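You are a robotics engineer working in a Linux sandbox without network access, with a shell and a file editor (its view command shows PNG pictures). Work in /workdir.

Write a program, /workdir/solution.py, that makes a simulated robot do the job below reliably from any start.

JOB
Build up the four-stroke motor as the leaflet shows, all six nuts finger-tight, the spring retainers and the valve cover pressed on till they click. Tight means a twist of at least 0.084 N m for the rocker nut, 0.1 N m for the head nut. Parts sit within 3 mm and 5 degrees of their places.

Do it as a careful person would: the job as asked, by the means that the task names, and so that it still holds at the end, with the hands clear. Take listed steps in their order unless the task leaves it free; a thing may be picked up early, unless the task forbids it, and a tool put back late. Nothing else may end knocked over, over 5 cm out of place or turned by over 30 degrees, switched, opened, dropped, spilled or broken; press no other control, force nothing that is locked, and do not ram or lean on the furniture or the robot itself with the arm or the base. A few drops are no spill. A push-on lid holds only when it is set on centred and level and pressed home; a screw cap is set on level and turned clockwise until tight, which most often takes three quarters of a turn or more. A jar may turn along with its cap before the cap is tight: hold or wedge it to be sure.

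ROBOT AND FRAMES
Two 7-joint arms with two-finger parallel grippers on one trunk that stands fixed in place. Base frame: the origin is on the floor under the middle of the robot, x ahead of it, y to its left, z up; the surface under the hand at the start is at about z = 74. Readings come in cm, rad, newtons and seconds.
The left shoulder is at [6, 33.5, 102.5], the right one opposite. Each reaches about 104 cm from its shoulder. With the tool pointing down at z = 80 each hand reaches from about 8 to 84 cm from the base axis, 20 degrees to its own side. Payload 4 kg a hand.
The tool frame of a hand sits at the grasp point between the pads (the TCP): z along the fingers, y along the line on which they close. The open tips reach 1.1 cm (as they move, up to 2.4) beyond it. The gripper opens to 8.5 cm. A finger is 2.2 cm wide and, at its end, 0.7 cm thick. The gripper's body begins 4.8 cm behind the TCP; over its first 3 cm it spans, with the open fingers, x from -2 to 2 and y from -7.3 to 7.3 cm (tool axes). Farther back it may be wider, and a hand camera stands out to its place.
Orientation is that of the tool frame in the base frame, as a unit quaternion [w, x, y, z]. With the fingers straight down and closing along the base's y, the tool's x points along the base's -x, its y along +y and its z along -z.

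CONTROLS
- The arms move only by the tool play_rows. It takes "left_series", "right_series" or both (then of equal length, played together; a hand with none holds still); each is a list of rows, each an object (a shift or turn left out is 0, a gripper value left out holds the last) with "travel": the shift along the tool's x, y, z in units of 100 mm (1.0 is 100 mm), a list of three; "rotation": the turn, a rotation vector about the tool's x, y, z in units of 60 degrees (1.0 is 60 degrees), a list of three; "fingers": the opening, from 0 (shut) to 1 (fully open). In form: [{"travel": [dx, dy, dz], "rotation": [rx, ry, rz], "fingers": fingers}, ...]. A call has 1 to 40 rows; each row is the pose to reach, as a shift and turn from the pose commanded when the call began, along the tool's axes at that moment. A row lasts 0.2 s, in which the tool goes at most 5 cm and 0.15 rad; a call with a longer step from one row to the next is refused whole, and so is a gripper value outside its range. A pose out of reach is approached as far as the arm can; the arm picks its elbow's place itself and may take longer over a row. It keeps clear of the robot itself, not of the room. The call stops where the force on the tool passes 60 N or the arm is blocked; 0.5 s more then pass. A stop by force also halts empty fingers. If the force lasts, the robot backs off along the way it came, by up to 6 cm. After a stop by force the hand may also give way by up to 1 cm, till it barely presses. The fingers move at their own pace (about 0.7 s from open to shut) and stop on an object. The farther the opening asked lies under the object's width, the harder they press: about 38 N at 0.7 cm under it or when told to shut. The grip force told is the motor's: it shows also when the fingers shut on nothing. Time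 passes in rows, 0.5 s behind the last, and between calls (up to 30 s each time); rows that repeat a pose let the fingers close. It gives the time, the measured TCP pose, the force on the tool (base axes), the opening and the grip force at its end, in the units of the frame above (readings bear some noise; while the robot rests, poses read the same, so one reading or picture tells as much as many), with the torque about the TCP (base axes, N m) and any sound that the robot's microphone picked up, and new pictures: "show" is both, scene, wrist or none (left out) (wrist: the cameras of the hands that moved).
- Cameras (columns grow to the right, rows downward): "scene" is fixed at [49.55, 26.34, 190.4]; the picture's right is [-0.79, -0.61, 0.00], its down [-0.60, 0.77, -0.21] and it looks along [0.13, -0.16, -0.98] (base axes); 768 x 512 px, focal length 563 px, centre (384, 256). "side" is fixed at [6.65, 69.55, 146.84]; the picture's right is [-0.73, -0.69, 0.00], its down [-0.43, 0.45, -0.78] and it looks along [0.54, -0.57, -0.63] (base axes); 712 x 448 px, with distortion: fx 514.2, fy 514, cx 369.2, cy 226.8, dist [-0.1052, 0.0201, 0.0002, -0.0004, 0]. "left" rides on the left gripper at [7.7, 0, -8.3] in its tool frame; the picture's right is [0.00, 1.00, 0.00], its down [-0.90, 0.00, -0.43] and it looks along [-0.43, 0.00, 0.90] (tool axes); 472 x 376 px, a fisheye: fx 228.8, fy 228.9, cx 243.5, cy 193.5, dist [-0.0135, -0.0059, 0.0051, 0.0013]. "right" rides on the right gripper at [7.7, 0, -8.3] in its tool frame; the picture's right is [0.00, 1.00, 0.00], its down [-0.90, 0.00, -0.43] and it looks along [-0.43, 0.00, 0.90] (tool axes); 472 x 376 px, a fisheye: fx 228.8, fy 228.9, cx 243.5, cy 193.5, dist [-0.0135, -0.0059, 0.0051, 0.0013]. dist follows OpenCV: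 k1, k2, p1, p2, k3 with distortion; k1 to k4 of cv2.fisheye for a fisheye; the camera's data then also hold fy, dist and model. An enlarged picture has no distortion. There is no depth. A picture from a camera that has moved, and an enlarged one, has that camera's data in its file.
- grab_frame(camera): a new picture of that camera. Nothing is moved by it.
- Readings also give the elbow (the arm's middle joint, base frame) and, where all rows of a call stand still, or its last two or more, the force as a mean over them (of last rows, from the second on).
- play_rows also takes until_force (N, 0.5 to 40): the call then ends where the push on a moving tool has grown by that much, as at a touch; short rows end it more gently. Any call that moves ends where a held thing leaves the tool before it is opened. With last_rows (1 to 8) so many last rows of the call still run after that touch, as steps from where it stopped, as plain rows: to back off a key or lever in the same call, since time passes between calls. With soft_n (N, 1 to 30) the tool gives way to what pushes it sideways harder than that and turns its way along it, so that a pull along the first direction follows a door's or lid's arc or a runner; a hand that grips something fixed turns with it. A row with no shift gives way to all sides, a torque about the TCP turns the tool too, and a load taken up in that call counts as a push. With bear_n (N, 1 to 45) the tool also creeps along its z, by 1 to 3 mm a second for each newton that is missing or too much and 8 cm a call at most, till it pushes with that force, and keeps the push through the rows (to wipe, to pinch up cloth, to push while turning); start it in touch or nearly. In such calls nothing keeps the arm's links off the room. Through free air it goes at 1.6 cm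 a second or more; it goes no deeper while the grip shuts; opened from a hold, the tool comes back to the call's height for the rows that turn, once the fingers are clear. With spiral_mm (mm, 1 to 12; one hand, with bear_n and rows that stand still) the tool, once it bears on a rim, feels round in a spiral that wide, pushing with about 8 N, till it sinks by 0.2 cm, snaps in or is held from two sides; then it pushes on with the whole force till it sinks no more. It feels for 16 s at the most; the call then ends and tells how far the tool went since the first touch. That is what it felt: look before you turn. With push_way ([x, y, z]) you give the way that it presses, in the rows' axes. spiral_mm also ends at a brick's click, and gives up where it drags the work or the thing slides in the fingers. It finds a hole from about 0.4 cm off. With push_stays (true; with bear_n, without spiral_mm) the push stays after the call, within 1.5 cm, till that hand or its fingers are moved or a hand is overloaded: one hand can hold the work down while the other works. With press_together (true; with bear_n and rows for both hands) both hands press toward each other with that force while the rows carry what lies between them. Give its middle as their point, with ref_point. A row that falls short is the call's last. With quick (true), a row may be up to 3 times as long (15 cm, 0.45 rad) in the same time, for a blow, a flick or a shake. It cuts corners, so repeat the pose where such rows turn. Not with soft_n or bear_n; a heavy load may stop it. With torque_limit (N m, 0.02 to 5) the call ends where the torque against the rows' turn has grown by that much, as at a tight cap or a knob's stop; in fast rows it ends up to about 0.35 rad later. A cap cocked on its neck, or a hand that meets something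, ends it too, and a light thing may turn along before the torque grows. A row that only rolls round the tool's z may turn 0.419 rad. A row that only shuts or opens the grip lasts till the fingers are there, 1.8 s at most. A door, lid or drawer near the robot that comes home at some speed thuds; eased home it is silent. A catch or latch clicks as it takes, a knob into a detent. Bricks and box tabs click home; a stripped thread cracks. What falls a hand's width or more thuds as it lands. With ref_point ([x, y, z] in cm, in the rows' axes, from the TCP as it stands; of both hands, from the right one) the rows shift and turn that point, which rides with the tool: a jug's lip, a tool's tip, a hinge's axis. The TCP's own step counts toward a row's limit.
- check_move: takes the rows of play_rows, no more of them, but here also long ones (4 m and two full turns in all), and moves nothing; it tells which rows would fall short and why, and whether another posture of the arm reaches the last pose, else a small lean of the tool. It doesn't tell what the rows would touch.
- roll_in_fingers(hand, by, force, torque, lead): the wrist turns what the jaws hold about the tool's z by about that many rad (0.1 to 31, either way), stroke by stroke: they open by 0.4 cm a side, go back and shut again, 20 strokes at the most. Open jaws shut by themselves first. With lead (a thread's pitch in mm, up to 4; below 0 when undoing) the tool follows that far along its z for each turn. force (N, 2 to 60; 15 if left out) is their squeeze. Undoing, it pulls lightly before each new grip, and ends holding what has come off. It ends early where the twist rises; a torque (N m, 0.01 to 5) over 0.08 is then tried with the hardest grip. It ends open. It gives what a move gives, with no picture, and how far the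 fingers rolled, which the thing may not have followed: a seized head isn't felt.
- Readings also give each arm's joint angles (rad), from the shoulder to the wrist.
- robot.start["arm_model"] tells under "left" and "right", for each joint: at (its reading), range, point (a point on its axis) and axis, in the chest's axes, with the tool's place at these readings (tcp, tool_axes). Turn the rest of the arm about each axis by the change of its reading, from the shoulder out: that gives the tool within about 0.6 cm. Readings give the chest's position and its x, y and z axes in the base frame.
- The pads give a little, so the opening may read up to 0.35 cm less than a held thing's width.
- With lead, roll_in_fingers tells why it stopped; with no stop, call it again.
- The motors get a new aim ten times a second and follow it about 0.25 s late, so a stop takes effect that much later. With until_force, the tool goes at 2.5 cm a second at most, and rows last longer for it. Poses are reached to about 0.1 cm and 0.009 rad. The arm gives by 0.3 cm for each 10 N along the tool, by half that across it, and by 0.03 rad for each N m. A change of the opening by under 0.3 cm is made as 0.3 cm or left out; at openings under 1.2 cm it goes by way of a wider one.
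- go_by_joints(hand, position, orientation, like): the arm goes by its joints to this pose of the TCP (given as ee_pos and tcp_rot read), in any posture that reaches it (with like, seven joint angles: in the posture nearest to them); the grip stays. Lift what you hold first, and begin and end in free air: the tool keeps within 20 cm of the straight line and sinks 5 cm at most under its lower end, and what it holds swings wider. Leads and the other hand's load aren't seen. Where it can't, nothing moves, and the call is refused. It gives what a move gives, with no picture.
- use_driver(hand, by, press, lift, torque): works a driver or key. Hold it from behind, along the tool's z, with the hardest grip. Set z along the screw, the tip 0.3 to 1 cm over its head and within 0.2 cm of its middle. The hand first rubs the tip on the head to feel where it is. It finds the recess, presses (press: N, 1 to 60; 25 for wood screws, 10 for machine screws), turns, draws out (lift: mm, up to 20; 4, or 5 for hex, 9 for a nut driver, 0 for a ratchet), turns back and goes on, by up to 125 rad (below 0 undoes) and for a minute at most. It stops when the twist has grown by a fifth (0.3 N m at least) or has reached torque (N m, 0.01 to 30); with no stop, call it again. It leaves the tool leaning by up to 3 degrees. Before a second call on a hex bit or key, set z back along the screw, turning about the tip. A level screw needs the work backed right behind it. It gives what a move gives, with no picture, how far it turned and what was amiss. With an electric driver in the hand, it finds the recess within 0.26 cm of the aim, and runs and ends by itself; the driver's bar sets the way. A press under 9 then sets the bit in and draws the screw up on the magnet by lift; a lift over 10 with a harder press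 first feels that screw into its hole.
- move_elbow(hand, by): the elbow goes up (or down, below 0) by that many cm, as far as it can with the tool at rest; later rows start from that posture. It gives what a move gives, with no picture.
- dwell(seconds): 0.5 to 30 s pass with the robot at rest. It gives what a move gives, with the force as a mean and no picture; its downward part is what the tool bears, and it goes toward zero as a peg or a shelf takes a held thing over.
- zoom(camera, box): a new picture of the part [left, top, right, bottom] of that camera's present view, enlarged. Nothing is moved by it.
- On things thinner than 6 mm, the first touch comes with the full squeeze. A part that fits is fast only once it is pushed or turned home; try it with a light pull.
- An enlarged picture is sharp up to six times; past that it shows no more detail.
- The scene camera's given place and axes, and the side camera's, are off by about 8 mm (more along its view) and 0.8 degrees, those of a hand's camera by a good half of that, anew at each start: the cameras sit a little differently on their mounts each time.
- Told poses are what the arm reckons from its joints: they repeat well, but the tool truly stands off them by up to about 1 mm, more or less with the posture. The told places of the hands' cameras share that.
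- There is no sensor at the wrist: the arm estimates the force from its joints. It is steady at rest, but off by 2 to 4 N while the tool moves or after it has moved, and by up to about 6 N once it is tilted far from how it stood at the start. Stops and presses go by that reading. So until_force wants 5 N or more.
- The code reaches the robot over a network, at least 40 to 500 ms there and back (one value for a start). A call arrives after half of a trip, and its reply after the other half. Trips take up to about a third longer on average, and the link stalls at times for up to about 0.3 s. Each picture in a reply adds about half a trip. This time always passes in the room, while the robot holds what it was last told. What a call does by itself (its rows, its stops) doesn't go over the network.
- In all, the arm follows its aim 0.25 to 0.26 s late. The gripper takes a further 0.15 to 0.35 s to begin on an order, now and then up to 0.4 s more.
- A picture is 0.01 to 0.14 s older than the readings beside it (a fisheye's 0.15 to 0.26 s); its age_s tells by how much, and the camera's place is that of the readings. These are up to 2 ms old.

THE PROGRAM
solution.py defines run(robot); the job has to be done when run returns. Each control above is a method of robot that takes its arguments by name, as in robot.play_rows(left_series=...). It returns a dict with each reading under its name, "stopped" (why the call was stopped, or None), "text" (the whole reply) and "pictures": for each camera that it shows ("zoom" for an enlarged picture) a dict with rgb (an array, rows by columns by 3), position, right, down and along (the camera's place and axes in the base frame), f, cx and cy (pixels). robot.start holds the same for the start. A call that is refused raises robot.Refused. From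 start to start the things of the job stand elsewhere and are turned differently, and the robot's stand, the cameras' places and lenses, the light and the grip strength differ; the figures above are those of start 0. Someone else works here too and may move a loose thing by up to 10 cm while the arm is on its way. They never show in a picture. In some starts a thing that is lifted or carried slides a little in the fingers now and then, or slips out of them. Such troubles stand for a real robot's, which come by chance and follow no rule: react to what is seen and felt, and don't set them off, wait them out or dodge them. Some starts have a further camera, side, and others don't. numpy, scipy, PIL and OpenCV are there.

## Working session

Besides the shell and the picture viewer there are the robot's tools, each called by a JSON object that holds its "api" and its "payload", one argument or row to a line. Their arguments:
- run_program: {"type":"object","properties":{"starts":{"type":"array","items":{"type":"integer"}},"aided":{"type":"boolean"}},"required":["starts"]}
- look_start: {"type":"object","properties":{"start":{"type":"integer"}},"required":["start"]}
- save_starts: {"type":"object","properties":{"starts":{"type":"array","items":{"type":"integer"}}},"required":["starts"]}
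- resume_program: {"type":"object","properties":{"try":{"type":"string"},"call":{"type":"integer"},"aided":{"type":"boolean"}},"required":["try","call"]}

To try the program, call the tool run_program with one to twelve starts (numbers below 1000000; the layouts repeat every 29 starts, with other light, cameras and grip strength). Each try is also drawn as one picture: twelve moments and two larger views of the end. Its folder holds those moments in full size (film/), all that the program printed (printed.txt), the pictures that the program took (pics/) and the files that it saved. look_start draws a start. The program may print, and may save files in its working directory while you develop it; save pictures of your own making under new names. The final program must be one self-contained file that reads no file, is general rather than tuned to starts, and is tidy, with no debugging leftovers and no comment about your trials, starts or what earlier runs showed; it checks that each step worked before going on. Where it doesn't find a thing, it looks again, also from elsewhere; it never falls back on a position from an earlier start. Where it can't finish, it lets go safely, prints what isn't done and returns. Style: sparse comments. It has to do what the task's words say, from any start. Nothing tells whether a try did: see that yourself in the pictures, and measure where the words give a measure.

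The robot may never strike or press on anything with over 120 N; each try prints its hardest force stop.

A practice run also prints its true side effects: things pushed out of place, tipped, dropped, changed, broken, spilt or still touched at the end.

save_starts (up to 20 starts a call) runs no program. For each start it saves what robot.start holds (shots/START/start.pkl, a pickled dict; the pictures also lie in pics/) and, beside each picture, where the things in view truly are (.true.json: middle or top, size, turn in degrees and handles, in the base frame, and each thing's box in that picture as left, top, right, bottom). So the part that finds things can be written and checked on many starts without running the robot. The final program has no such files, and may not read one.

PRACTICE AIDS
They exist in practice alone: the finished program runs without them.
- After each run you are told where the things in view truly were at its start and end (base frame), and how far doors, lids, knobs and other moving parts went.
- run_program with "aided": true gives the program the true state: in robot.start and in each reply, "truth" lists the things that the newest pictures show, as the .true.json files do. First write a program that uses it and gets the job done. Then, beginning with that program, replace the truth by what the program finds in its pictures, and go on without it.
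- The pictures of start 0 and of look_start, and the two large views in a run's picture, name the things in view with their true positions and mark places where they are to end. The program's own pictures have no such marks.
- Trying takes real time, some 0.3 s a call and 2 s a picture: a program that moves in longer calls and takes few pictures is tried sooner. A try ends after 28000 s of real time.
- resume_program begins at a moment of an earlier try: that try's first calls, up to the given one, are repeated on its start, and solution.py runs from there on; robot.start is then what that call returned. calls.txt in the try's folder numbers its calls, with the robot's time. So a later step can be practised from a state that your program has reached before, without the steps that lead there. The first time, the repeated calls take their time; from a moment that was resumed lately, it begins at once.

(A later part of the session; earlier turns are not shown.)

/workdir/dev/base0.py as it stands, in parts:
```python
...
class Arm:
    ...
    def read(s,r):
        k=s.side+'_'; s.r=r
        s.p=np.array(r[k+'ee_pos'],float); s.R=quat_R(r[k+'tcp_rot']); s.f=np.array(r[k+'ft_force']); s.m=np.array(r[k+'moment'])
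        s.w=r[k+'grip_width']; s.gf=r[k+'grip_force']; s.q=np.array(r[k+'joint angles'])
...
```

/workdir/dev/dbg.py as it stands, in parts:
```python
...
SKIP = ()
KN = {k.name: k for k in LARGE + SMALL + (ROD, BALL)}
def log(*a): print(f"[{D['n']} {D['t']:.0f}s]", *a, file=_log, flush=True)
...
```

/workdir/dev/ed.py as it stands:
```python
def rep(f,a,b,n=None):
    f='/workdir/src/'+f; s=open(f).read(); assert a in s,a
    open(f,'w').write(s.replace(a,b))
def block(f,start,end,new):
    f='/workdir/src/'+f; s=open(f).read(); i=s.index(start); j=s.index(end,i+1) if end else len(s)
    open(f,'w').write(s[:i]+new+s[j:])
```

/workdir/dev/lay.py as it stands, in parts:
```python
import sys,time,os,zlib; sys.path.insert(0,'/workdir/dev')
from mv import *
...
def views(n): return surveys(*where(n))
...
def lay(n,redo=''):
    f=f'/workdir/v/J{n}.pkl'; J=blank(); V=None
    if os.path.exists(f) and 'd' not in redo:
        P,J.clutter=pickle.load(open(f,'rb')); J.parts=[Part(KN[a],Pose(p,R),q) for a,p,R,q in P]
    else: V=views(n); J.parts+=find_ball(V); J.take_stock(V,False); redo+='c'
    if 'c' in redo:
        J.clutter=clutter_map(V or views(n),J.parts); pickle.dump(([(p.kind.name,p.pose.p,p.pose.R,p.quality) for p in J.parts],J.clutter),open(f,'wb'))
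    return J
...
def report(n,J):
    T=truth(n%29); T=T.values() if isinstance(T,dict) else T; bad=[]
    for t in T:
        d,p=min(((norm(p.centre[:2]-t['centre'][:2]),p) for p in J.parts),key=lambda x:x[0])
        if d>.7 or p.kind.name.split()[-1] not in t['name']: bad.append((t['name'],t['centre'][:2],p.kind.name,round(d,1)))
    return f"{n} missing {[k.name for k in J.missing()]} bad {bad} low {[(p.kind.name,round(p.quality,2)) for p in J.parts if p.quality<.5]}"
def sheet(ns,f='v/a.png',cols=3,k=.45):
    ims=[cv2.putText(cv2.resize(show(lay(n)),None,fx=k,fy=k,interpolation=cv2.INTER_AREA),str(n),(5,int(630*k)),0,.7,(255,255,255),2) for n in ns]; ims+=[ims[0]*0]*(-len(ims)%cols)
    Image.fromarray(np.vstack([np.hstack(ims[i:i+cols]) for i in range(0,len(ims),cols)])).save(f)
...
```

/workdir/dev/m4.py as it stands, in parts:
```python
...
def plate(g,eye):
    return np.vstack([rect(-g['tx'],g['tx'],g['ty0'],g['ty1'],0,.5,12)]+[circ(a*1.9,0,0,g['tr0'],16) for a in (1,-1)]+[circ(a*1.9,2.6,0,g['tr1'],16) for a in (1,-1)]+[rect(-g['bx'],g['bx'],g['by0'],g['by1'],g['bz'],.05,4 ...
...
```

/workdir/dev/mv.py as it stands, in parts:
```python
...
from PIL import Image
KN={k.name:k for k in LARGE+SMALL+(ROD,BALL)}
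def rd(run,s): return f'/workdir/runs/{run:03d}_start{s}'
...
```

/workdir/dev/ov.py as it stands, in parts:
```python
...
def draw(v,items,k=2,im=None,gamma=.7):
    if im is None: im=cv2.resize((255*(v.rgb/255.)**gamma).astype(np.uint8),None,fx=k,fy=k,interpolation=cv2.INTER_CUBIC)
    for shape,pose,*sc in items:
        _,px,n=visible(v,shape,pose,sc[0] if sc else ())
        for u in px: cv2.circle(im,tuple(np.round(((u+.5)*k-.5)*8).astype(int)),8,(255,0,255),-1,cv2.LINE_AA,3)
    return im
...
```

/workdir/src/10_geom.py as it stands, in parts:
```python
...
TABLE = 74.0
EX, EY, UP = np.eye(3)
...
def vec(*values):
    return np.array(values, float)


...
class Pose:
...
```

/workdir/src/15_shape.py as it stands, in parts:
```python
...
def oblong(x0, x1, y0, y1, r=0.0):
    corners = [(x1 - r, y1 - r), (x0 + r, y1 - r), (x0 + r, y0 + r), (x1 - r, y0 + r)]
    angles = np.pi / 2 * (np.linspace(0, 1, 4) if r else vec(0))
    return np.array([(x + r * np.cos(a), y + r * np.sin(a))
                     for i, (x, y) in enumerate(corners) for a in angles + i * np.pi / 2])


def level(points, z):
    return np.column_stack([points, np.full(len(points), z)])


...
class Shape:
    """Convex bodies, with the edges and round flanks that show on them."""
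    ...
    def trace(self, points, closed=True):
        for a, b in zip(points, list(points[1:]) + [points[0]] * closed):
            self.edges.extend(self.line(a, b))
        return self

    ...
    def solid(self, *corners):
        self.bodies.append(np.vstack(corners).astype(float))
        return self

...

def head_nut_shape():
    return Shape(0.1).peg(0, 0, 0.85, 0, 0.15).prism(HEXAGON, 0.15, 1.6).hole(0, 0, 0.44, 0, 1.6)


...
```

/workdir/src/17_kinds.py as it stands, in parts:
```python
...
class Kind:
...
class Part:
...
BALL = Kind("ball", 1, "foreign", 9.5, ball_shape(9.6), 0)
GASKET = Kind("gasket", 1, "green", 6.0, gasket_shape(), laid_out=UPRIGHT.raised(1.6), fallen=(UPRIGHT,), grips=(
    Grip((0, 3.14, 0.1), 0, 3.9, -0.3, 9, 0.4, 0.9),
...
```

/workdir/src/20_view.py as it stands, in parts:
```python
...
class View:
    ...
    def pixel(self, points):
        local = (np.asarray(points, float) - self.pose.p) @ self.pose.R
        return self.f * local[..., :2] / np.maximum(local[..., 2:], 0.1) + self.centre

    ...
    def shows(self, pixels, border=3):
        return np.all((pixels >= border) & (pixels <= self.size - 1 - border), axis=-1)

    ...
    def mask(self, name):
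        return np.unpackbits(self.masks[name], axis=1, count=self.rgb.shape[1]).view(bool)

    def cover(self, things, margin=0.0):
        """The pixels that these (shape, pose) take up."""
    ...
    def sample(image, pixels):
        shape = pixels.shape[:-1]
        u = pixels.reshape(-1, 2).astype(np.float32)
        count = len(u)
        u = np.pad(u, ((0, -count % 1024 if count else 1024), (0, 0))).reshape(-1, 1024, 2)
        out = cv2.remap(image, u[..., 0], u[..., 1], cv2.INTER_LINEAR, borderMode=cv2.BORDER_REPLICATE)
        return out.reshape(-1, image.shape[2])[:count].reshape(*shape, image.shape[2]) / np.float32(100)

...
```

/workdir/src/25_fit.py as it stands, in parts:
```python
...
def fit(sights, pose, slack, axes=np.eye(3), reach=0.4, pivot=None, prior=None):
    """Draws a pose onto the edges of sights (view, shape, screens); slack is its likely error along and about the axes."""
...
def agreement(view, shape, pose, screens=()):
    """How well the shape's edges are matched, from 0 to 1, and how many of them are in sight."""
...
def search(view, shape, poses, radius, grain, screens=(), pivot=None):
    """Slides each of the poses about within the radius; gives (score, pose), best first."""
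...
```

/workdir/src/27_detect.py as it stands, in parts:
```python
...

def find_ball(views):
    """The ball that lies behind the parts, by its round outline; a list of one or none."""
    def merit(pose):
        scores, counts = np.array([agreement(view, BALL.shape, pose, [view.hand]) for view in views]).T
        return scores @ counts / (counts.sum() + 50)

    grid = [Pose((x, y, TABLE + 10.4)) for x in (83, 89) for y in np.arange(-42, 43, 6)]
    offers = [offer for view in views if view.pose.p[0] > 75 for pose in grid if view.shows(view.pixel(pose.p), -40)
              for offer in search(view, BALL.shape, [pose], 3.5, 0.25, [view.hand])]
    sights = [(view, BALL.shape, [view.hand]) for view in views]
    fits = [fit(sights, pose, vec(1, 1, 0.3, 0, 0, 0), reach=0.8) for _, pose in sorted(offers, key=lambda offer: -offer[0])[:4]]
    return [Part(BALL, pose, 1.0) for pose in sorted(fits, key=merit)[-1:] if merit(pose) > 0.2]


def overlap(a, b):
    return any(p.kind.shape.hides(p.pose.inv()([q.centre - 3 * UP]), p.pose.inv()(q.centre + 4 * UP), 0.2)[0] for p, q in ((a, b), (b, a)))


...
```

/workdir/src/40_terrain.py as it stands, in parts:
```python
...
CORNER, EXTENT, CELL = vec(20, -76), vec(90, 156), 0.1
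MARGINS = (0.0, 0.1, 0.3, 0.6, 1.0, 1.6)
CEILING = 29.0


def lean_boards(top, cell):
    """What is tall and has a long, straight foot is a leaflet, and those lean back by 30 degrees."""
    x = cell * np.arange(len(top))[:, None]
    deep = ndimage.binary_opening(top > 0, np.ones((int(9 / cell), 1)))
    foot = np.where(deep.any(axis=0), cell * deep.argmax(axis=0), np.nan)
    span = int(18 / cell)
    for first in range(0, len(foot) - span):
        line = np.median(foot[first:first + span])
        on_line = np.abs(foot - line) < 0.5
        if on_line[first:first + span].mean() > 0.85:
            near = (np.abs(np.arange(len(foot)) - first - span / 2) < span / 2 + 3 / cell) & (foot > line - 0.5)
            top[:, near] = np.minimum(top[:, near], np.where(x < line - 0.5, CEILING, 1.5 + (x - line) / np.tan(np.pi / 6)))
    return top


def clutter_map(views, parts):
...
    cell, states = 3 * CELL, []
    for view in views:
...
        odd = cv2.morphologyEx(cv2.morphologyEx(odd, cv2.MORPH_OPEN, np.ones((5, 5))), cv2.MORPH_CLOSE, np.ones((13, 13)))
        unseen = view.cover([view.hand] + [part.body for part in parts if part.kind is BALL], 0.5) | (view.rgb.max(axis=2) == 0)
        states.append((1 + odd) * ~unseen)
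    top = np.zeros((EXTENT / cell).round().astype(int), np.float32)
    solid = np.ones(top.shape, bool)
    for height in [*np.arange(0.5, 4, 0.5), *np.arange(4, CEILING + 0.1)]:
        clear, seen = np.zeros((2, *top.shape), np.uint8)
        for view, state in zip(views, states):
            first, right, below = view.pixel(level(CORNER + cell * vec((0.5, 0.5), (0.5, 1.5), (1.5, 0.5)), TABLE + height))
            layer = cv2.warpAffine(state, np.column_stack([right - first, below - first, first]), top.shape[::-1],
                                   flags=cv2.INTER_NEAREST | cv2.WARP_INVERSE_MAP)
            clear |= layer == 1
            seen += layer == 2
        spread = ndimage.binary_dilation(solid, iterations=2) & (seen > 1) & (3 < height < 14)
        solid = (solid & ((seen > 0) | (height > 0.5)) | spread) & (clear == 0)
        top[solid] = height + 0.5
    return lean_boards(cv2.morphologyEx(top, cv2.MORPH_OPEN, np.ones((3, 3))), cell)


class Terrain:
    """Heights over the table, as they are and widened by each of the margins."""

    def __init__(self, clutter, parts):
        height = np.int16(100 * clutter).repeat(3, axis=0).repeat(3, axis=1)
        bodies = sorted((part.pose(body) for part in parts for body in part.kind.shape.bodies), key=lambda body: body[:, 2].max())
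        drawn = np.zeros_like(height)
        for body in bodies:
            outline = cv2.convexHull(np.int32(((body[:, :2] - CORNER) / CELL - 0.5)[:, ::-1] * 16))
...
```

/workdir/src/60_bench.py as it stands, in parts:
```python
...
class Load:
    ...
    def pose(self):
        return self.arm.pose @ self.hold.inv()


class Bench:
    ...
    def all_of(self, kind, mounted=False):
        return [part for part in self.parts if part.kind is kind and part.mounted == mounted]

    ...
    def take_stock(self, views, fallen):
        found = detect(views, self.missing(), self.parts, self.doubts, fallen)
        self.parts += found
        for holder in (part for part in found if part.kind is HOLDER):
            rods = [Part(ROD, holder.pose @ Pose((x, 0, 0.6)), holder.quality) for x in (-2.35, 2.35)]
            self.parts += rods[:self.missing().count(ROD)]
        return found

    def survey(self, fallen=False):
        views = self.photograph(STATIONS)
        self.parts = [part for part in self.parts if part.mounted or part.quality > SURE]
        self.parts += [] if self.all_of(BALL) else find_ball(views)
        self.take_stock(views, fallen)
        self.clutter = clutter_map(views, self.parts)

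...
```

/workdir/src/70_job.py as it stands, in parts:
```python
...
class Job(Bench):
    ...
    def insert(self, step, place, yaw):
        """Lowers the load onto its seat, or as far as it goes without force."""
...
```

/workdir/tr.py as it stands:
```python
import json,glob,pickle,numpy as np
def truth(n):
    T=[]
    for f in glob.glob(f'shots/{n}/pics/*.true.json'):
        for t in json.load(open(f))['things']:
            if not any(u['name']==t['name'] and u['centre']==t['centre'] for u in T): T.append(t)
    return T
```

View /workdir/v/a.png

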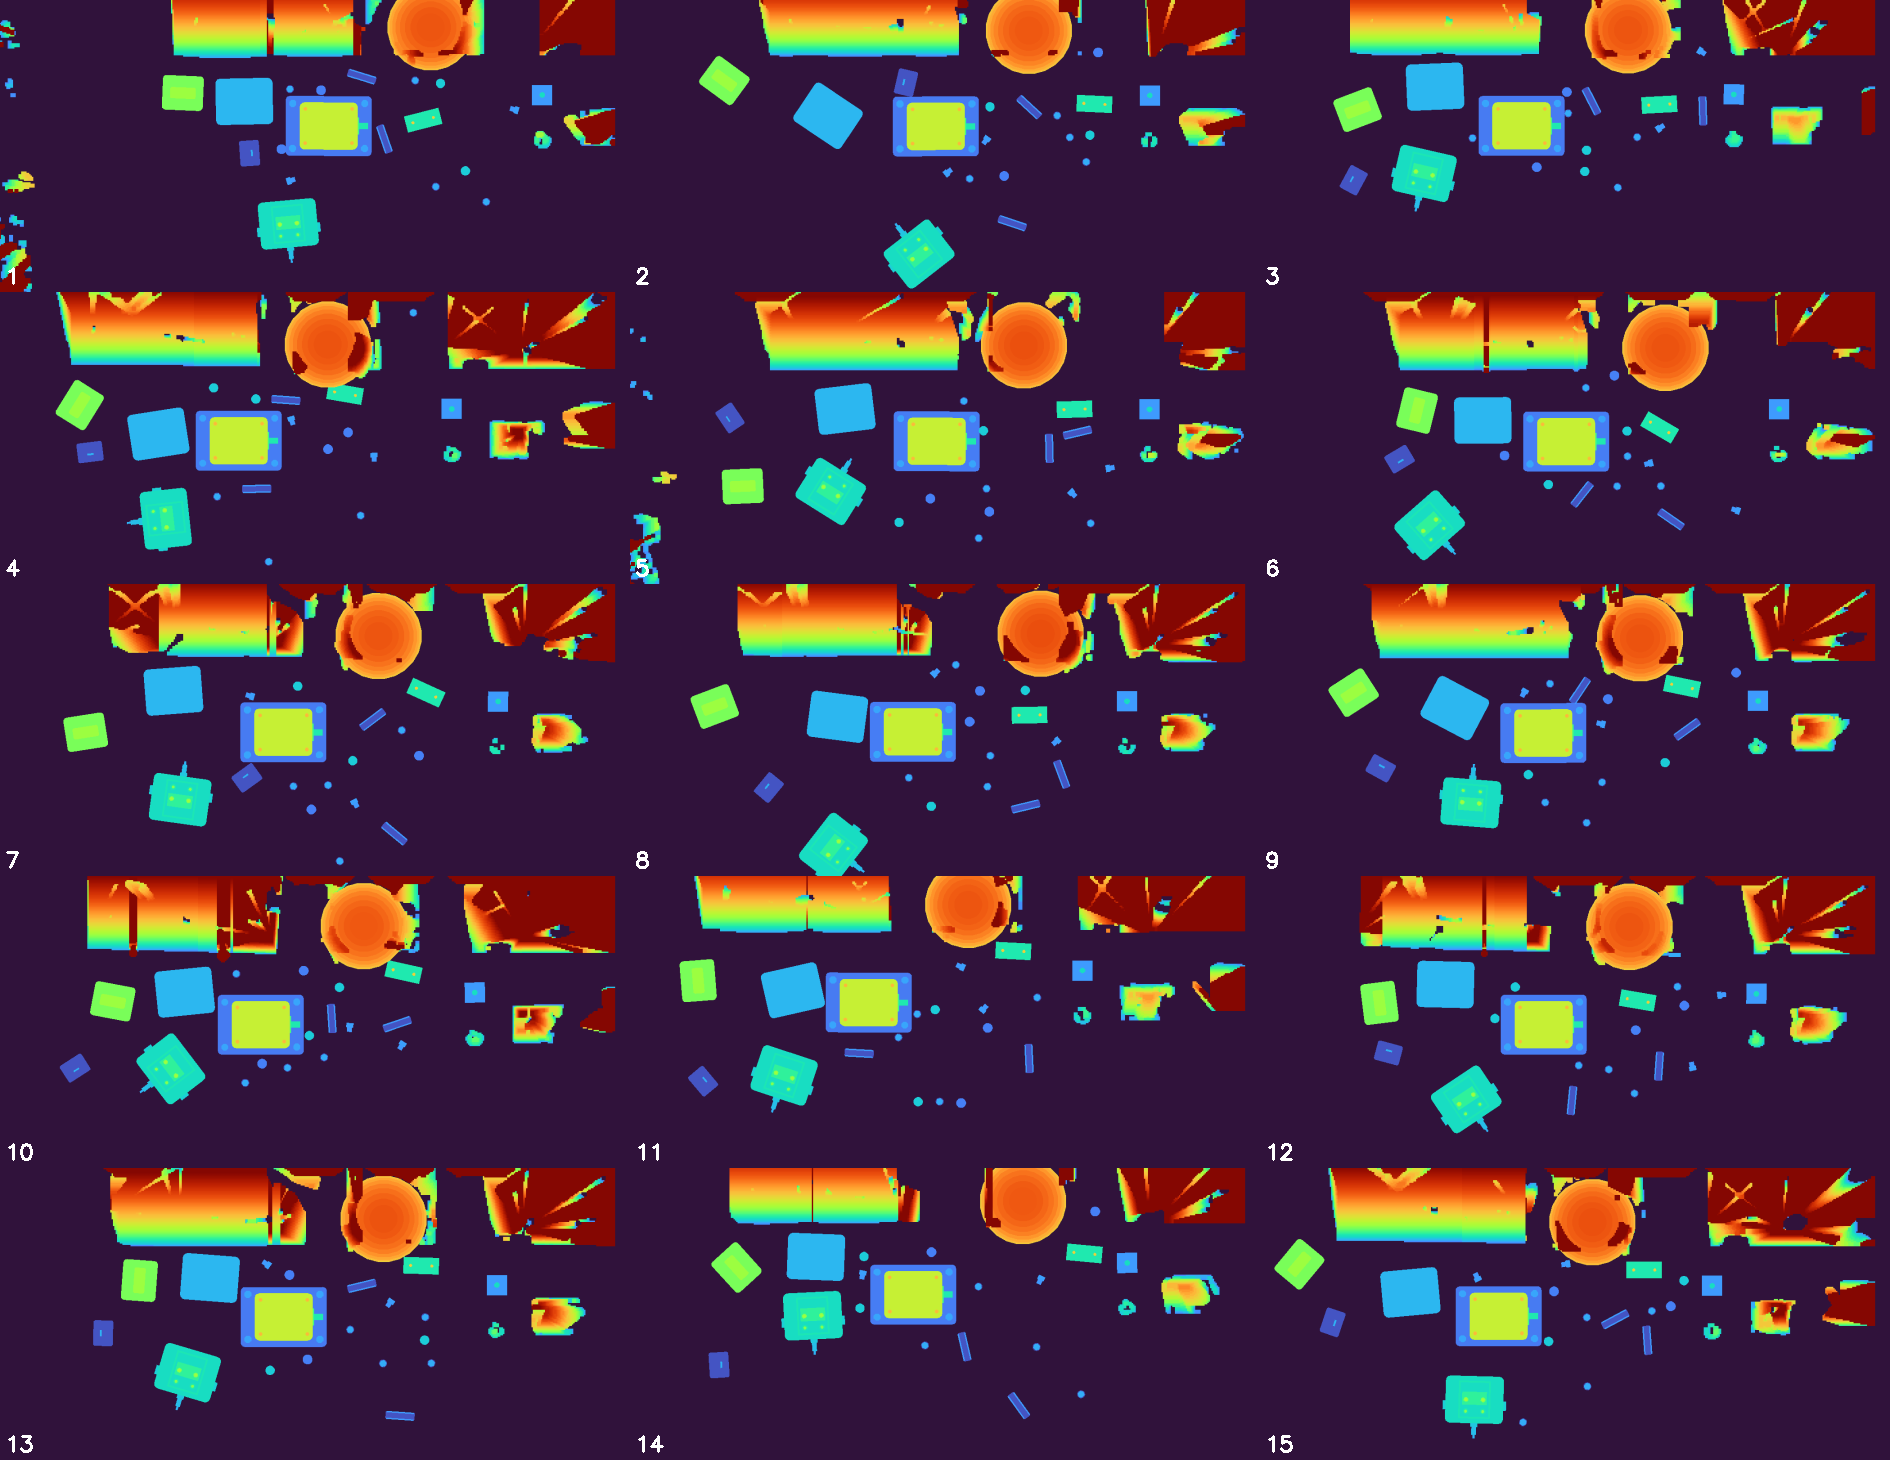

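```bash
cd /workdir; cat > /tmp/t.py <<'E'
import sys; sys.path.insert(0,'dev')
from lay import *
def board(w=42,L=29.7,a=30):
    top=vec(L*np.sin(np.radians(a)),0,L*np.cos(np.radians(a))); h=w/2*EY
    s=Shape(.5).trace([top-h,-h,h,top+h],False); return s.solid([top-h,-h,h,top+h,top*(1,0,0)-h,top*(1,0,0)+h])
S=board()
def find(V):
    V=[v for v in V if v.pose.p[0]>60]
    xs,ys=np.arange(72,88,.1),np.arange(-90,80,.5)
    out=[]
    def mean(points,f):
        tot=cnt=0
        for v in V:
            px=v.pixel(points); ok=v.shows(px); tot=tot+ok*f(v,px); cnt=cnt+ok
        return tot/np.maximum(cnt,1)
    foot=np.stack(np.meshgrid(xs,ys,[TABLE+.2],indexing='ij'),-1)[:,:,0]
    edge=mean(foot,lambda v,px:-v.sample(v.trend,px)[...,0])
    face=foot[:,:,None]+np.arange(1,8,2)[:,None]*vec(.5,0,.866)
    white=mean(face,lambda v,px:v.sample(100*np.float32(np.dstack([v.mask('foreign')]*2)),px)[...,0]*2-1).mean(2)
    front=mean(foot-1.0*EX,lambda v,px:v.sample(100*np.float32(np.dstack([v.mask('foreign')]*2)),px)[...,0])
    m=ndimage.uniform_filter1d(white+edge-2*front,84,axis=1,mode='constant')
    for _ in range(2):
        i,j=np.unravel_index(m.argmax(),m.shape); P=Pose((xs[i],ys[j],TABLE+.2)); q=m.max(); m[:,max(0,j-84):j+84]=-9
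        Q=fit([(v,S,[v.hand]) for v in V],P,vec(.3,1,.01,0,0,.003),reach=1.0)
        out.append((Q,q,P))
    return out
ims=[]
for n in eval(sys.argv[1]):
    V=views(n); t=time.time(); F=sorted(find(V),key=lambda f:-f[0].p[1]); print(n,[(Q.p.round(1),round(q,2),(Q.p-P.p).round(1),round(np.degrees(Q.yaw),1)) for Q,q,P in F],round(time.time()-t,1))
    for i in (6,8,17,16): ims.append(cv2.resize(draw(V[i],[(S,f[0]) for f in F],k=1,gamma=1),(470,470),interpolation=cv2.INTER_AREA))
Image.fromarray(np.vstack([np.hstack(ims[i:i+4]) for i in range(0,min(12,len(ims)),4)])).save('v/a.png')
E
python /tmp/t.py '[5,7,4]'
```

```text
5 [(array([77.6, 18. , 74.2]), np.float64(1.75), array([ 0.1, -0. ,  0. ]), np.float64(-0.0)), (array([ 77.7, -65.9,  74.2]), np.float64(0.5), array([-0. ,  0.6,  0. ]), np.float64(-0.1))] 1.6
7 [(array([78.7, 23.5, 74.2]), np.float64(1.66), array([ 0.1, -0. ,  0. ]), np.float64(0.0)), (array([ 77.8, -67.9,  74.2]), np.float64(0.39), array([ 0.2,  0.1, -0. ]), np.float64(0.1))] 1.6
4 [(array([78.6, 33.2, 74.2]), np.float64(1.77), array([ 0.1, -0.3,  0. ]), np.float64(-0.0)), (array([ 78.1, -50.6,  74.2]), np.float64(1.42), array([ 0.4, -0.1, -0. ]), np.float64(0.2))] 1.6
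```

View /workdir/v/a.png

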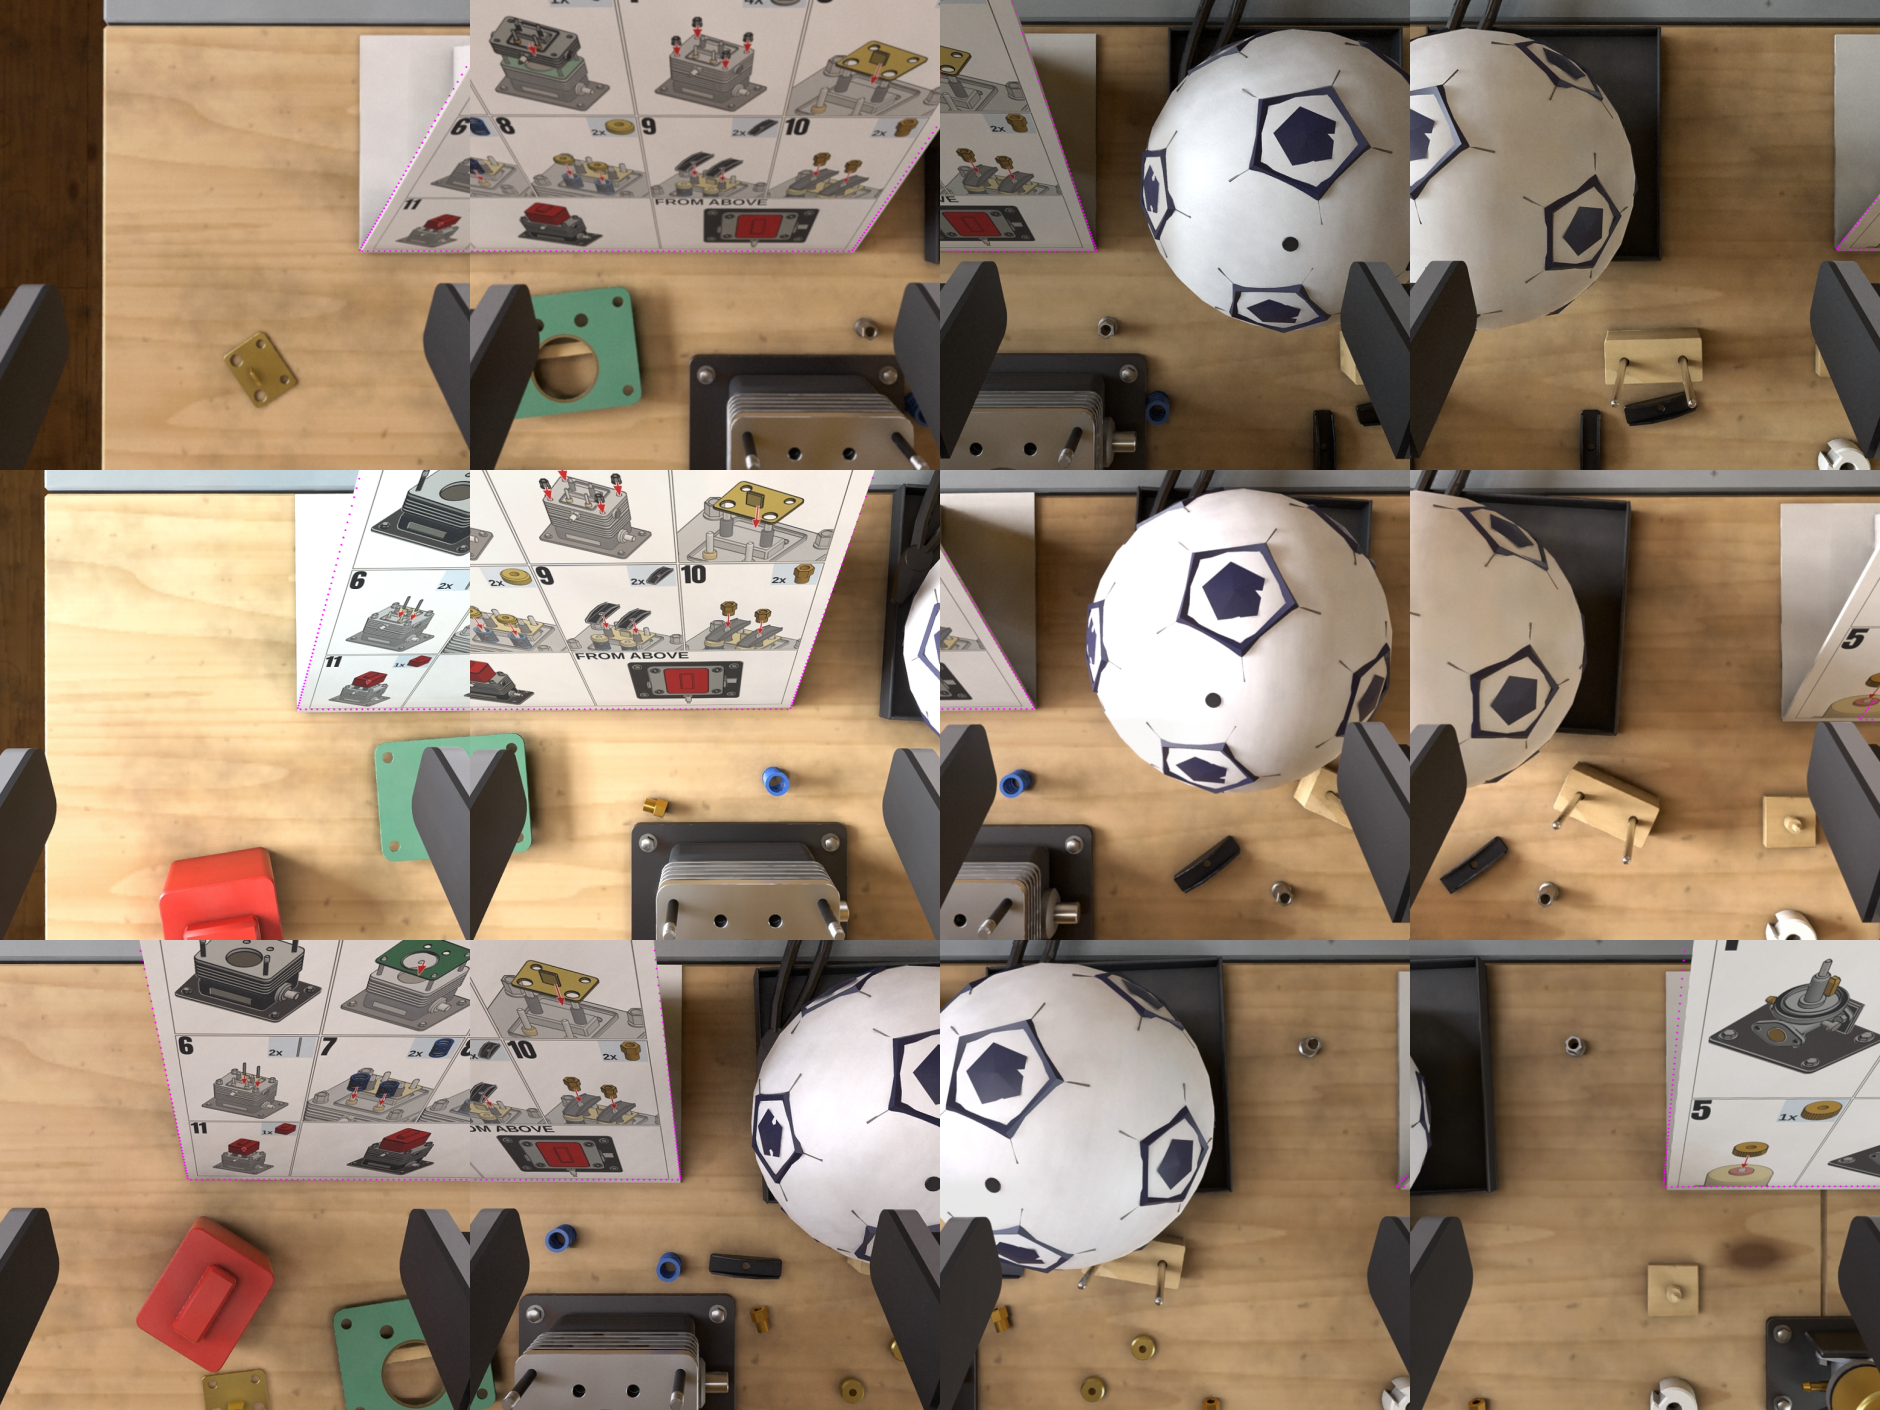

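```bash
cd /workdir; cat > /tmp/e.py <<'E'
import sys; sys.path.insert(0,'/workdir/dev')
from ed import *
rep('15_shape.py','''def head_nut_shape():''','''def leaflet_shape():
    """A board that leans back by 30 degrees over its foot plate."""
    shape = Shape(0.4).trace([(0, -21, 0.2), (0, 21, 0.2)], False)
    for y in (-21, 21):
        shape.trace([(14.85, y, 25.9), (0, y, 0.2), (18, y, 0.2)], False)
    for x in np.arange(0, 14.8, 0.99):
        shape.solid([(x + dx, y, z) for y in (-21, 21) for dx in (0, 0.99) for z in (0, 0.2 + 1.732 * (x + dx))])
    return shape.solid(*(level(oblong(14.85, 18.5, -21, 21), z) for z in (0, 25.9)))


def head_nut_shape():''')
rep('17_kinds.py','''GASKET = Kind(''','''LEAFLET = Kind("leaflet", 2, "foreign", 21.0, leaflet_shape())
GASKET = Kind(''')
block('27_detect.py','def find_ball(views):','def overlap(a, b):','''def best_outline(views, kind, guesses, slack):
    """The guess whose outline is best matched in all the views; a list of one or none."""
    def merit(pose):
        scores, counts = np.array([agreement(view, kind.shape, pose, [view.hand]) for view in views]).T
        return scores @ counts / (counts.sum() + 50)

    fits = [fit([(view, kind.shape, [view.hand]) for view in views], pose, slack, reach=0.9) for pose in guesses]
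    return [Part(kind, pose, 1.0) for pose in sorted(fits, key=merit)[-1:] if merit(pose) > 0.2]


def find_ball(views):
    grid = [Pose((x, y, TABLE + 10.4)) for x in (83, 89) for y in np.arange(-42, 43, 6)]
    offers = [offer for view in views for pose in grid if view.shows(view.pixel(pose.p), -40)
              for offer in search(view, BALL.shape, [pose], 3.5, 0.25, [view.hand])]
    return best_outline(views, BALL, [pose for _, pose in sorted(offers, key=lambda offer: -offer[0])[:4]], vec(1, 1, 0.3, 0, 0, 0))


def find_leaflets(views):
    """Each shows as a long, straight edge with wood before it and paper behind it."""
    feet = np.stack(np.meshgrid(np.arange(72, 88, 0.1), np.arange(-90, 80, 0.5), TABLE + 0.2, indexing="ij"), axis=-1)[:, :, 0]
    total, count = np.zeros((2, *feet.shape[:2]))
    for view in views:
        foreign, pixels = 100 * np.float32(view.mask("foreign"))[..., None], view.pixel(feet)
        before, behind = (view.sample(foreign, view.pixel(feet + shift))[..., 0] for shift in (-EX, vec(2, 0, 3.5)))
        total += view.shows(pixels) * (2 * (behind - before) - 1 - view.sample(view.trend, pixels)[..., 0])
        count += view.shows(pixels)
    merit, found = ndimage.uniform_filter1d(total / np.maximum(count, 1), 84, axis=1, mode="constant"), []
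    for _ in range(LEAFLET.count):
        i, j = np.unravel_index(merit.argmax(), merit.shape)
        merit[:, max(0, j - 84):j + 84] = -9
        near = [view for view in views if abs(view.pose.p[1] - feet[i, j, 1]) < 50]
        guesses = [Pose(feet[i, j] + vec(0, y, -0.2)) for y in np.arange(-10.5, 11, 1.5)]
        found += best_outline(near, LEAFLET, guesses, vec(0.3, 1, 0, 0, 0, 0.002)) if near else []
    return found


''')
E
python /tmp/e.py; cat > /tmp/t.py <<'E'
import sys; sys.path.insert(0,'dev')
from lay import *
ims=[]
for n in eval(sys.argv[1]):
    V=views(n); [v.masks for v in V]; t=time.time(); F=sorted(find_leaflets([v for v in V if v.pose.p[0]>75]),key=lambda f:-f.pose.p[1]); print(n,[f.pose.p.round(1) for f in F],round(time.time()-t,1))
    ims.append(np.hstack([cv2.resize(draw(V[i],[f.body for f in F],k=1,gamma=1)[:460],(236,156),interpolation=cv2.INTER_AREA) for i in (8,16)]))
Image.fromarray(np.vstack([np.hstack(ims[i:i+4]) for i in range(0,len(ims),4)])).save('v/a.png')
E
python /tmp/t.py 'range(1,29)'
```

```text
1 [array([82.5, 10.6, 74. ]), array([ 82.6, -71. ,  74. ])] 0.9
2 [array([82.6, 17.9, 74. ]), array([ 82.5, -66.1,  74. ])] 0.9
3 [array([83.1, 29. , 74. ]), array([ 82.8, -55.8,  74. ])] 0.9
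4 [array([78.5, 33.2, 74. ]), array([ 77.7, -50.9,  74. ])] 0.9
5 [array([77.5, 18. , 74. ]), array([ 77.6, -65.9,  74. ])] 0.9
6 [array([77.5, 18.1, 74. ]), array([ 77.9, -65.9,  74. ])] 1.0
7 [array([78.6, 23.5, 74. ]), array([ 77.6, -72.2,  74. ])] 1.1
8 [array([78.8, 24. , 74. ]), array([ 77.6, -60.9,  74. ])] 0.9
9 [array([78.4, 22.4, 74. ]), array([ 77.7, -61.1,  74. ])] 0.9
10 [array([78.4, 29.3, 74. ]), array([ 77.8, -56. ,  74. ])] 0.9
11 [array([82.6, 32.9, 74. ]), array([ 82.7, -51.1,  74. ])] 0.9
12 [array([78.5, 26.4, 74. ]), array([ 77.5, -60.7,  74. ])] 0.9
13 [array([77.6, 23. , 74. ]), array([ 77.6, -60.9,  74. ])] 1.1
14 [array([83. , 26.5, 74. ]), array([ 82.7, -61. ,  74. ])] 0.8
15 [array([78.5, 31.9, 74. ]), array([ 77.5, -50.9,  74. ])] 0.9
16 [array([83.3, 28.3, 74. ]), array([ 82.5, -55.9,  74. ])] 1.0
17 [array([77.8, 33. , 74. ]), array([ 77.6, -51.1,  74. ])] 1.0
18 [array([77.8, 19. , 74. ]), array([ 77.4, -66.2,  74. ])] 1.0
19 [array([82.6, 28. , 74. ]), array([ 82.8, -56. ,  74. ])] 1.0
20 [array([77.5, 18. , 74. ]), array([ 77.5, -66. ,  74. ])] 1.0
21 [array([78.3, 38.8, 74. ]), array([ 77.5, -50.8,  74. ])] 1.1
22 [array([77.7, 12.9, 74. ]), array([ 77.7, -71.1,  74. ])] 1.3
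23 [array([82.7, 32.9, 74. ]), array([ 82.7, -50.8,  74. ])] 1.3
24 [array([77.5, 33. , 74. ]), array([ 77.5, -50.9,  74. ])] 1.3
25 [array([78.1, 26.3, 74. ]), array([ 77.5, -56. ,  74. ])] 1.0
26 [array([82.8, 32.9, 74. ]), array([ 82.8, -50.9,  74. ])] 1.0
27 [array([78.3, 27.1, 74. ]), array([ 77.7, -60.9,  74. ])] 1.0
28 [array([83. , 19.3, 74. ]), array([ 82.7, -66. ,  74. ])] 1.0
```

View /workdir/v/a.png

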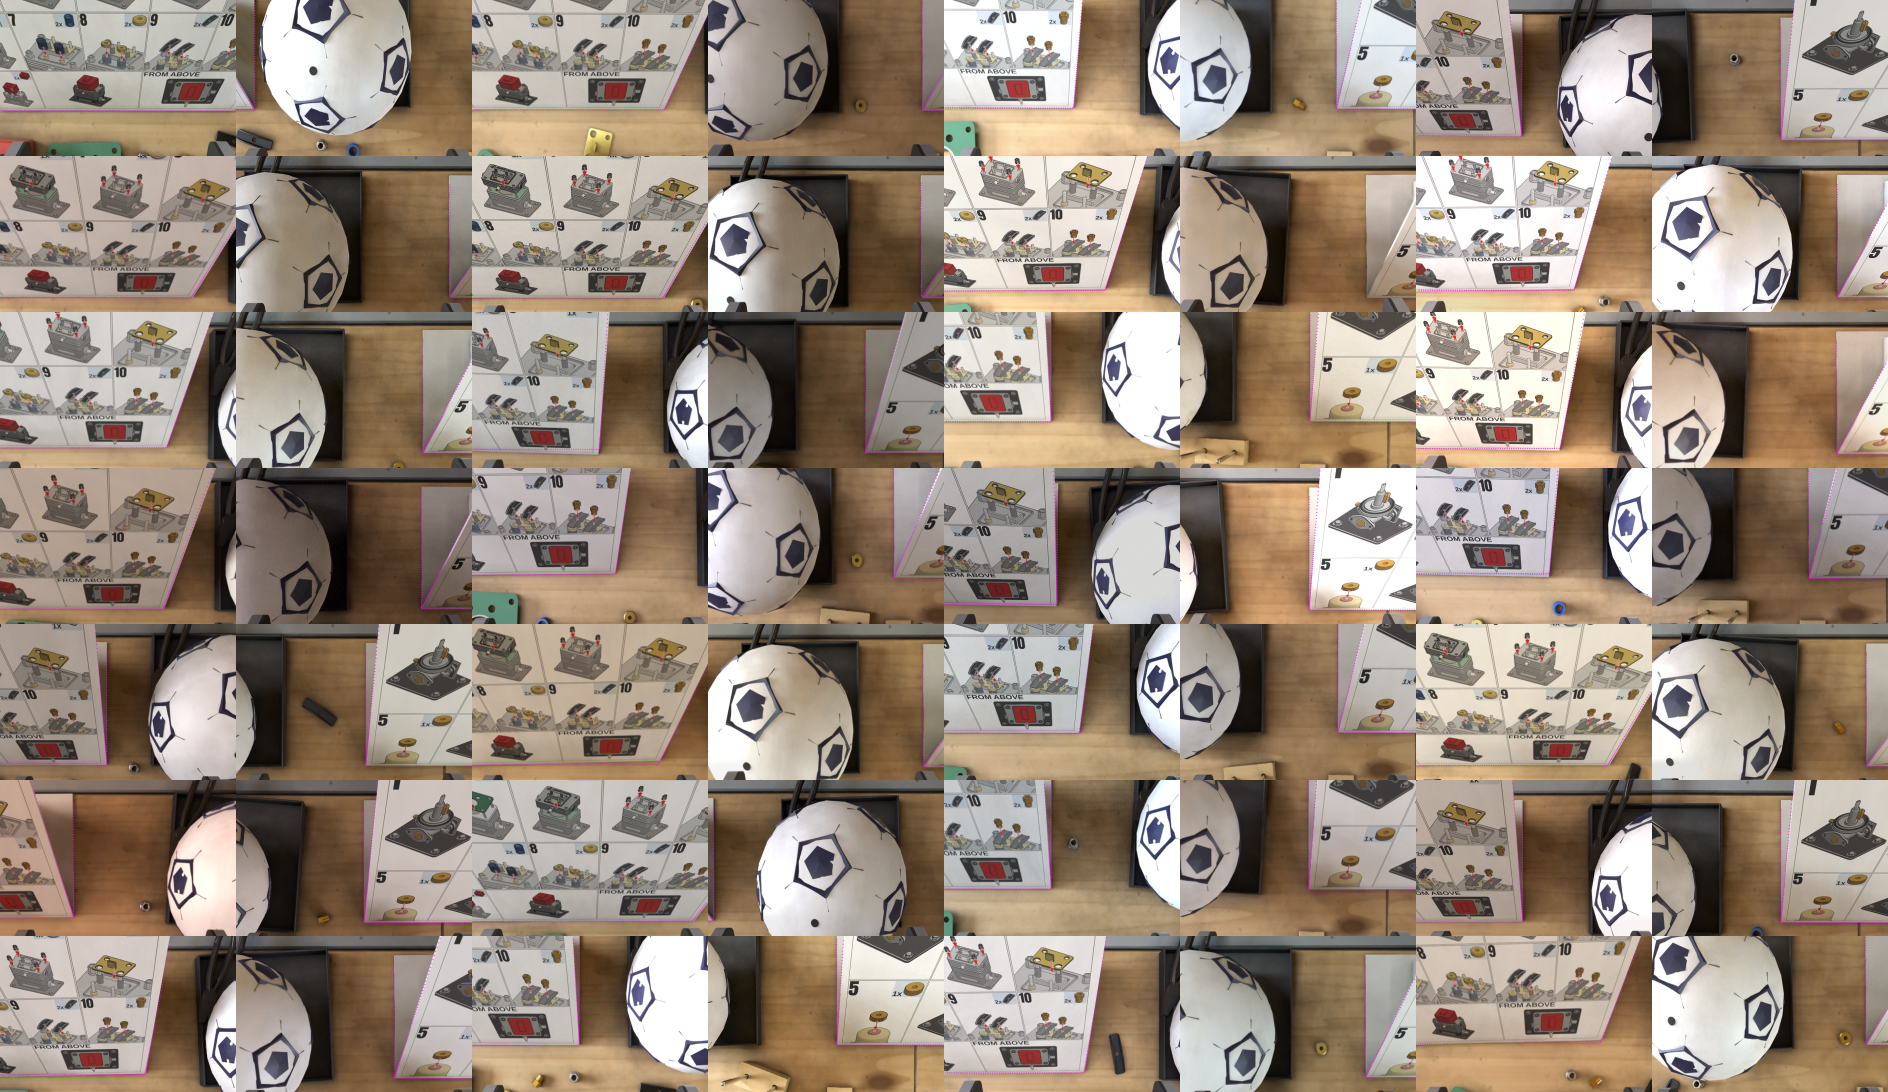

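```bash
cd /workdir; cat > /tmp/e.py <<'E'
import sys; sys.path.insert(0,'/workdir/dev')
from ed import *
rep('27_detect.py','(2 * (behind - before) - 1 - view','(behind - 2 * before - 0.55 - view')
block('40_terrain.py','def lean_boards','def clutter_map','')
block('40_terrain.py','def clutter_map','class Terrain','''def clutter_map(views, parts):
    """Heights of all that is neither table nor one of the parts: what is left once the rays to bare wood are cut out."""
    cell, states, fixtures = 3 * CELL, [], [part for part in parts if part.kind in (BALL, LEAFLET)]
    for view in views:
        odd = np.uint8(view.mask("foreign") & ~view.cover([part.body for part in parts], 0.45))
        odd = cv2.morphologyEx(cv2.morphologyEx(odd, cv2.MORPH_OPEN, np.ones((5, 5))), cv2.MORPH_CLOSE, np.ones((13, 13)))
        unseen = view.cover([view.hand] + [part.body for part in fixtures], 0.5) | (view.rgb.max(axis=2) == 0)
        states.append((1 + odd) * ~unseen)
    top = np.zeros((EXTENT / cell).round().astype(int), np.float32)
    solid = np.ones(top.shape, bool)
    for height in [*np.arange(0.5, 4, 0.5), *np.arange(4, CEILING + 0.1)]:
        clear, seen = np.zeros((2, *top.shape), np.uint8)
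        for view, state in zip(views, states):
            first, right, below = view.pixel(level(CORNER + cell * vec((0.5, 0.5), (0.5, 1.5), (1.5, 0.5)), TABLE + height))
            layer = cv2.warpAffine(state, np.column_stack([right - first, below - first, first]), top.shape[::-1],
                                   flags=cv2.INTER_NEAREST | cv2.WARP_INVERSE_MAP)
            clear |= layer == 1
            seen += layer == 2
        spread = ndimage.binary_dilation(solid, iterations=2) & (seen > 1) & (3 < height < 14)
        solid = (solid & ((seen > 0) | (height > 0.5)) | spread) & (clear == 0)
        top[solid] = height + 0.5
    if len(fixtures) == BALL.count + LEAFLET.count:
        back = int((min(part.pose.p[0] for part in fixtures) - 4 - CORNER[0]) / cell)
        top[back:] = np.minimum(top[back:], TRAY_HEIGHT)
    return cv2.morphologyEx(top, cv2.MORPH_OPEN, np.ones((3, 3)))


''')
rep('40_terrain.py','CEILING = 29.0','CEILING, TRAY_HEIGHT = 29.0, 3.0')
rep('60_bench.py','''        self.parts += [] if self.all_of(BALL) else find_ball(views)
''','''        far = [view for view in views if view.pose.p[0] > 60]
        self.parts += [] if self.all_of(BALL) else find_ball(far)
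        self.parts += [] if self.all_of(LEAFLET) else find_leaflets(far)
''')
E
python /tmp/e.py; sed -i 's/(ROD,BALL)/(ROD,BALL,LEAFLET)/' dev/mv.py; sed -i 's/(ROD, BALL)/(ROD, BALL, LEAFLET)/' dev/dbg.py
python - <<'E'
s=open('/workdir/dev/lay.py').read()
s=s.replace("else: V=views(n); J.parts+=find_ball(V); J.take_stock(V,False); redo+='c'","else: V=views(n); J.photograph=lambda st:V; J.survey(); redo+='s'")
s=s.replace("""    if 'c' in redo:
        J.clutter=clutter_map(V or views(n),J.parts); pickle""","""    if 'c' in redo: J.clutter=clutter_map(V or views(n),J.parts)
    if redo: pickle""")
s=s.replace("""return f"{n} missing""","""return f"{n} {[p.pose.p[:2].round().tolist() for p in J.parts if p.kind in (BALL,LEAFLET)]} missing""")
open('/workdir/dev/lay.py','w').write(s)
E
(python dev/lay.py 'range(1,15)' d > v/l1.txt &  python dev/lay.py 'range(15,29)' d > v/l2.txt; wait); cat v/l1.txt v/l2.txt; python -c "
import sys; sys.path.insert(0,'dev')
from lay import *
sheet([2,3,4,7,14,17,20,21,23,27,28,16])"
```

```text
1 [[89.0, -26.0], [83.0, 11.0], [83.0, -71.0]] missing [] bad [] low [('rocker nut', 0.44)]
2 [[88.0, -19.0], [83.0, 18.0], [83.0, -66.0]] missing [] bad [] low []
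3 [[88.0, -12.0], [83.0, 29.0], [83.0, -56.0]] missing [] bad [] low [('head nut', 0.48)]
4 [[83.0, -3.0], [79.0, 33.0], [78.0, -51.0]] missing [] bad [] low []
5 [[83.0, -18.0], [78.0, 18.0], [78.0, -66.0]] missing [] bad [] low []
6 [[83.0, -20.0], [78.0, 18.0], [78.0, -66.0]] missing [] bad [] low []
7 [[83.0, -14.0], [79.0, 23.0], [78.0, -61.0]] missing [] bad [] low []
8 [[84.0, -21.0], [79.0, 24.0], [78.0, -61.0]] missing [] bad [] low []
9 [[83.0, -14.0], [79.0, 22.0], [78.0, -61.0]] missing [] bad [] low []
10 [[84.0, -11.0], [78.0, 29.0], [78.0, -56.0]] missing [] bad [] low [('rocker nut', 0.49)]
11 [[89.0, -5.0], [83.0, 33.0], [83.0, -51.0]] missing [] bad [] low []
12 [[84.0, -12.0], [79.0, 26.0], [77.0, -61.0]] missing [] bad [] low [('rocker nut', 0.5)]
13 [[84.0, -15.0], [78.0, 23.0], [78.0, -61.0]] missing [] bad [] low []
14 [[88.0, -17.0], [83.0, 27.0], [83.0, -61.0]] missing [] bad [] low []
15 [[83.0, -4.0], [79.0, 32.0], [78.0, -51.0]] missing [] bad [] low []
16 [[88.0, -10.0], [83.0, -56.0], [83.0, 28.0]] missing [] bad [] low [('head nut', 0.41)]
17 [[84.0, -4.0], [78.0, 33.0], [78.0, -51.0]] missing [] bad [] low []
18 [[83.0, -22.0], [78.0, 18.0], [78.0, -66.0]] missing [] bad [] low []
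19 [[89.0, -10.0], [83.0, 28.0], [83.0, -56.0]] missing [] bad [] low []
20 [[83.0, -20.0], [78.0, 18.0], [78.0, -66.0]] missing [] bad [] low []
21 [[83.0, -7.0], [78.0, 39.0], [77.0, -51.0]] missing [] bad [] low []
22 [[83.0, -29.0], [78.0, 13.0], [78.0, -71.0]] missing [] bad [] low []
23 [[89.0, -10.0], [83.0, 33.0], [83.0, -51.0]] missing [] bad [] low []
24 [[82.0, -8.0], [78.0, 33.0], [77.0, -51.0]] missing [] bad [] low []
25 [[83.0, -12.0], [78.0, 26.0], [77.0, -56.0]] missing [] bad [] low []
26 [[89.0, -5.0], [83.0, 33.0], [83.0, -51.0]] missing [] bad [] low []
27 [[84.0, -15.0], [78.0, 27.0], [78.0, -61.0]] missing [] bad [] low []
28 [[88.0, -20.0], [83.0, 19.0], [83.0, -66.0]] missing [] bad [] low []
```

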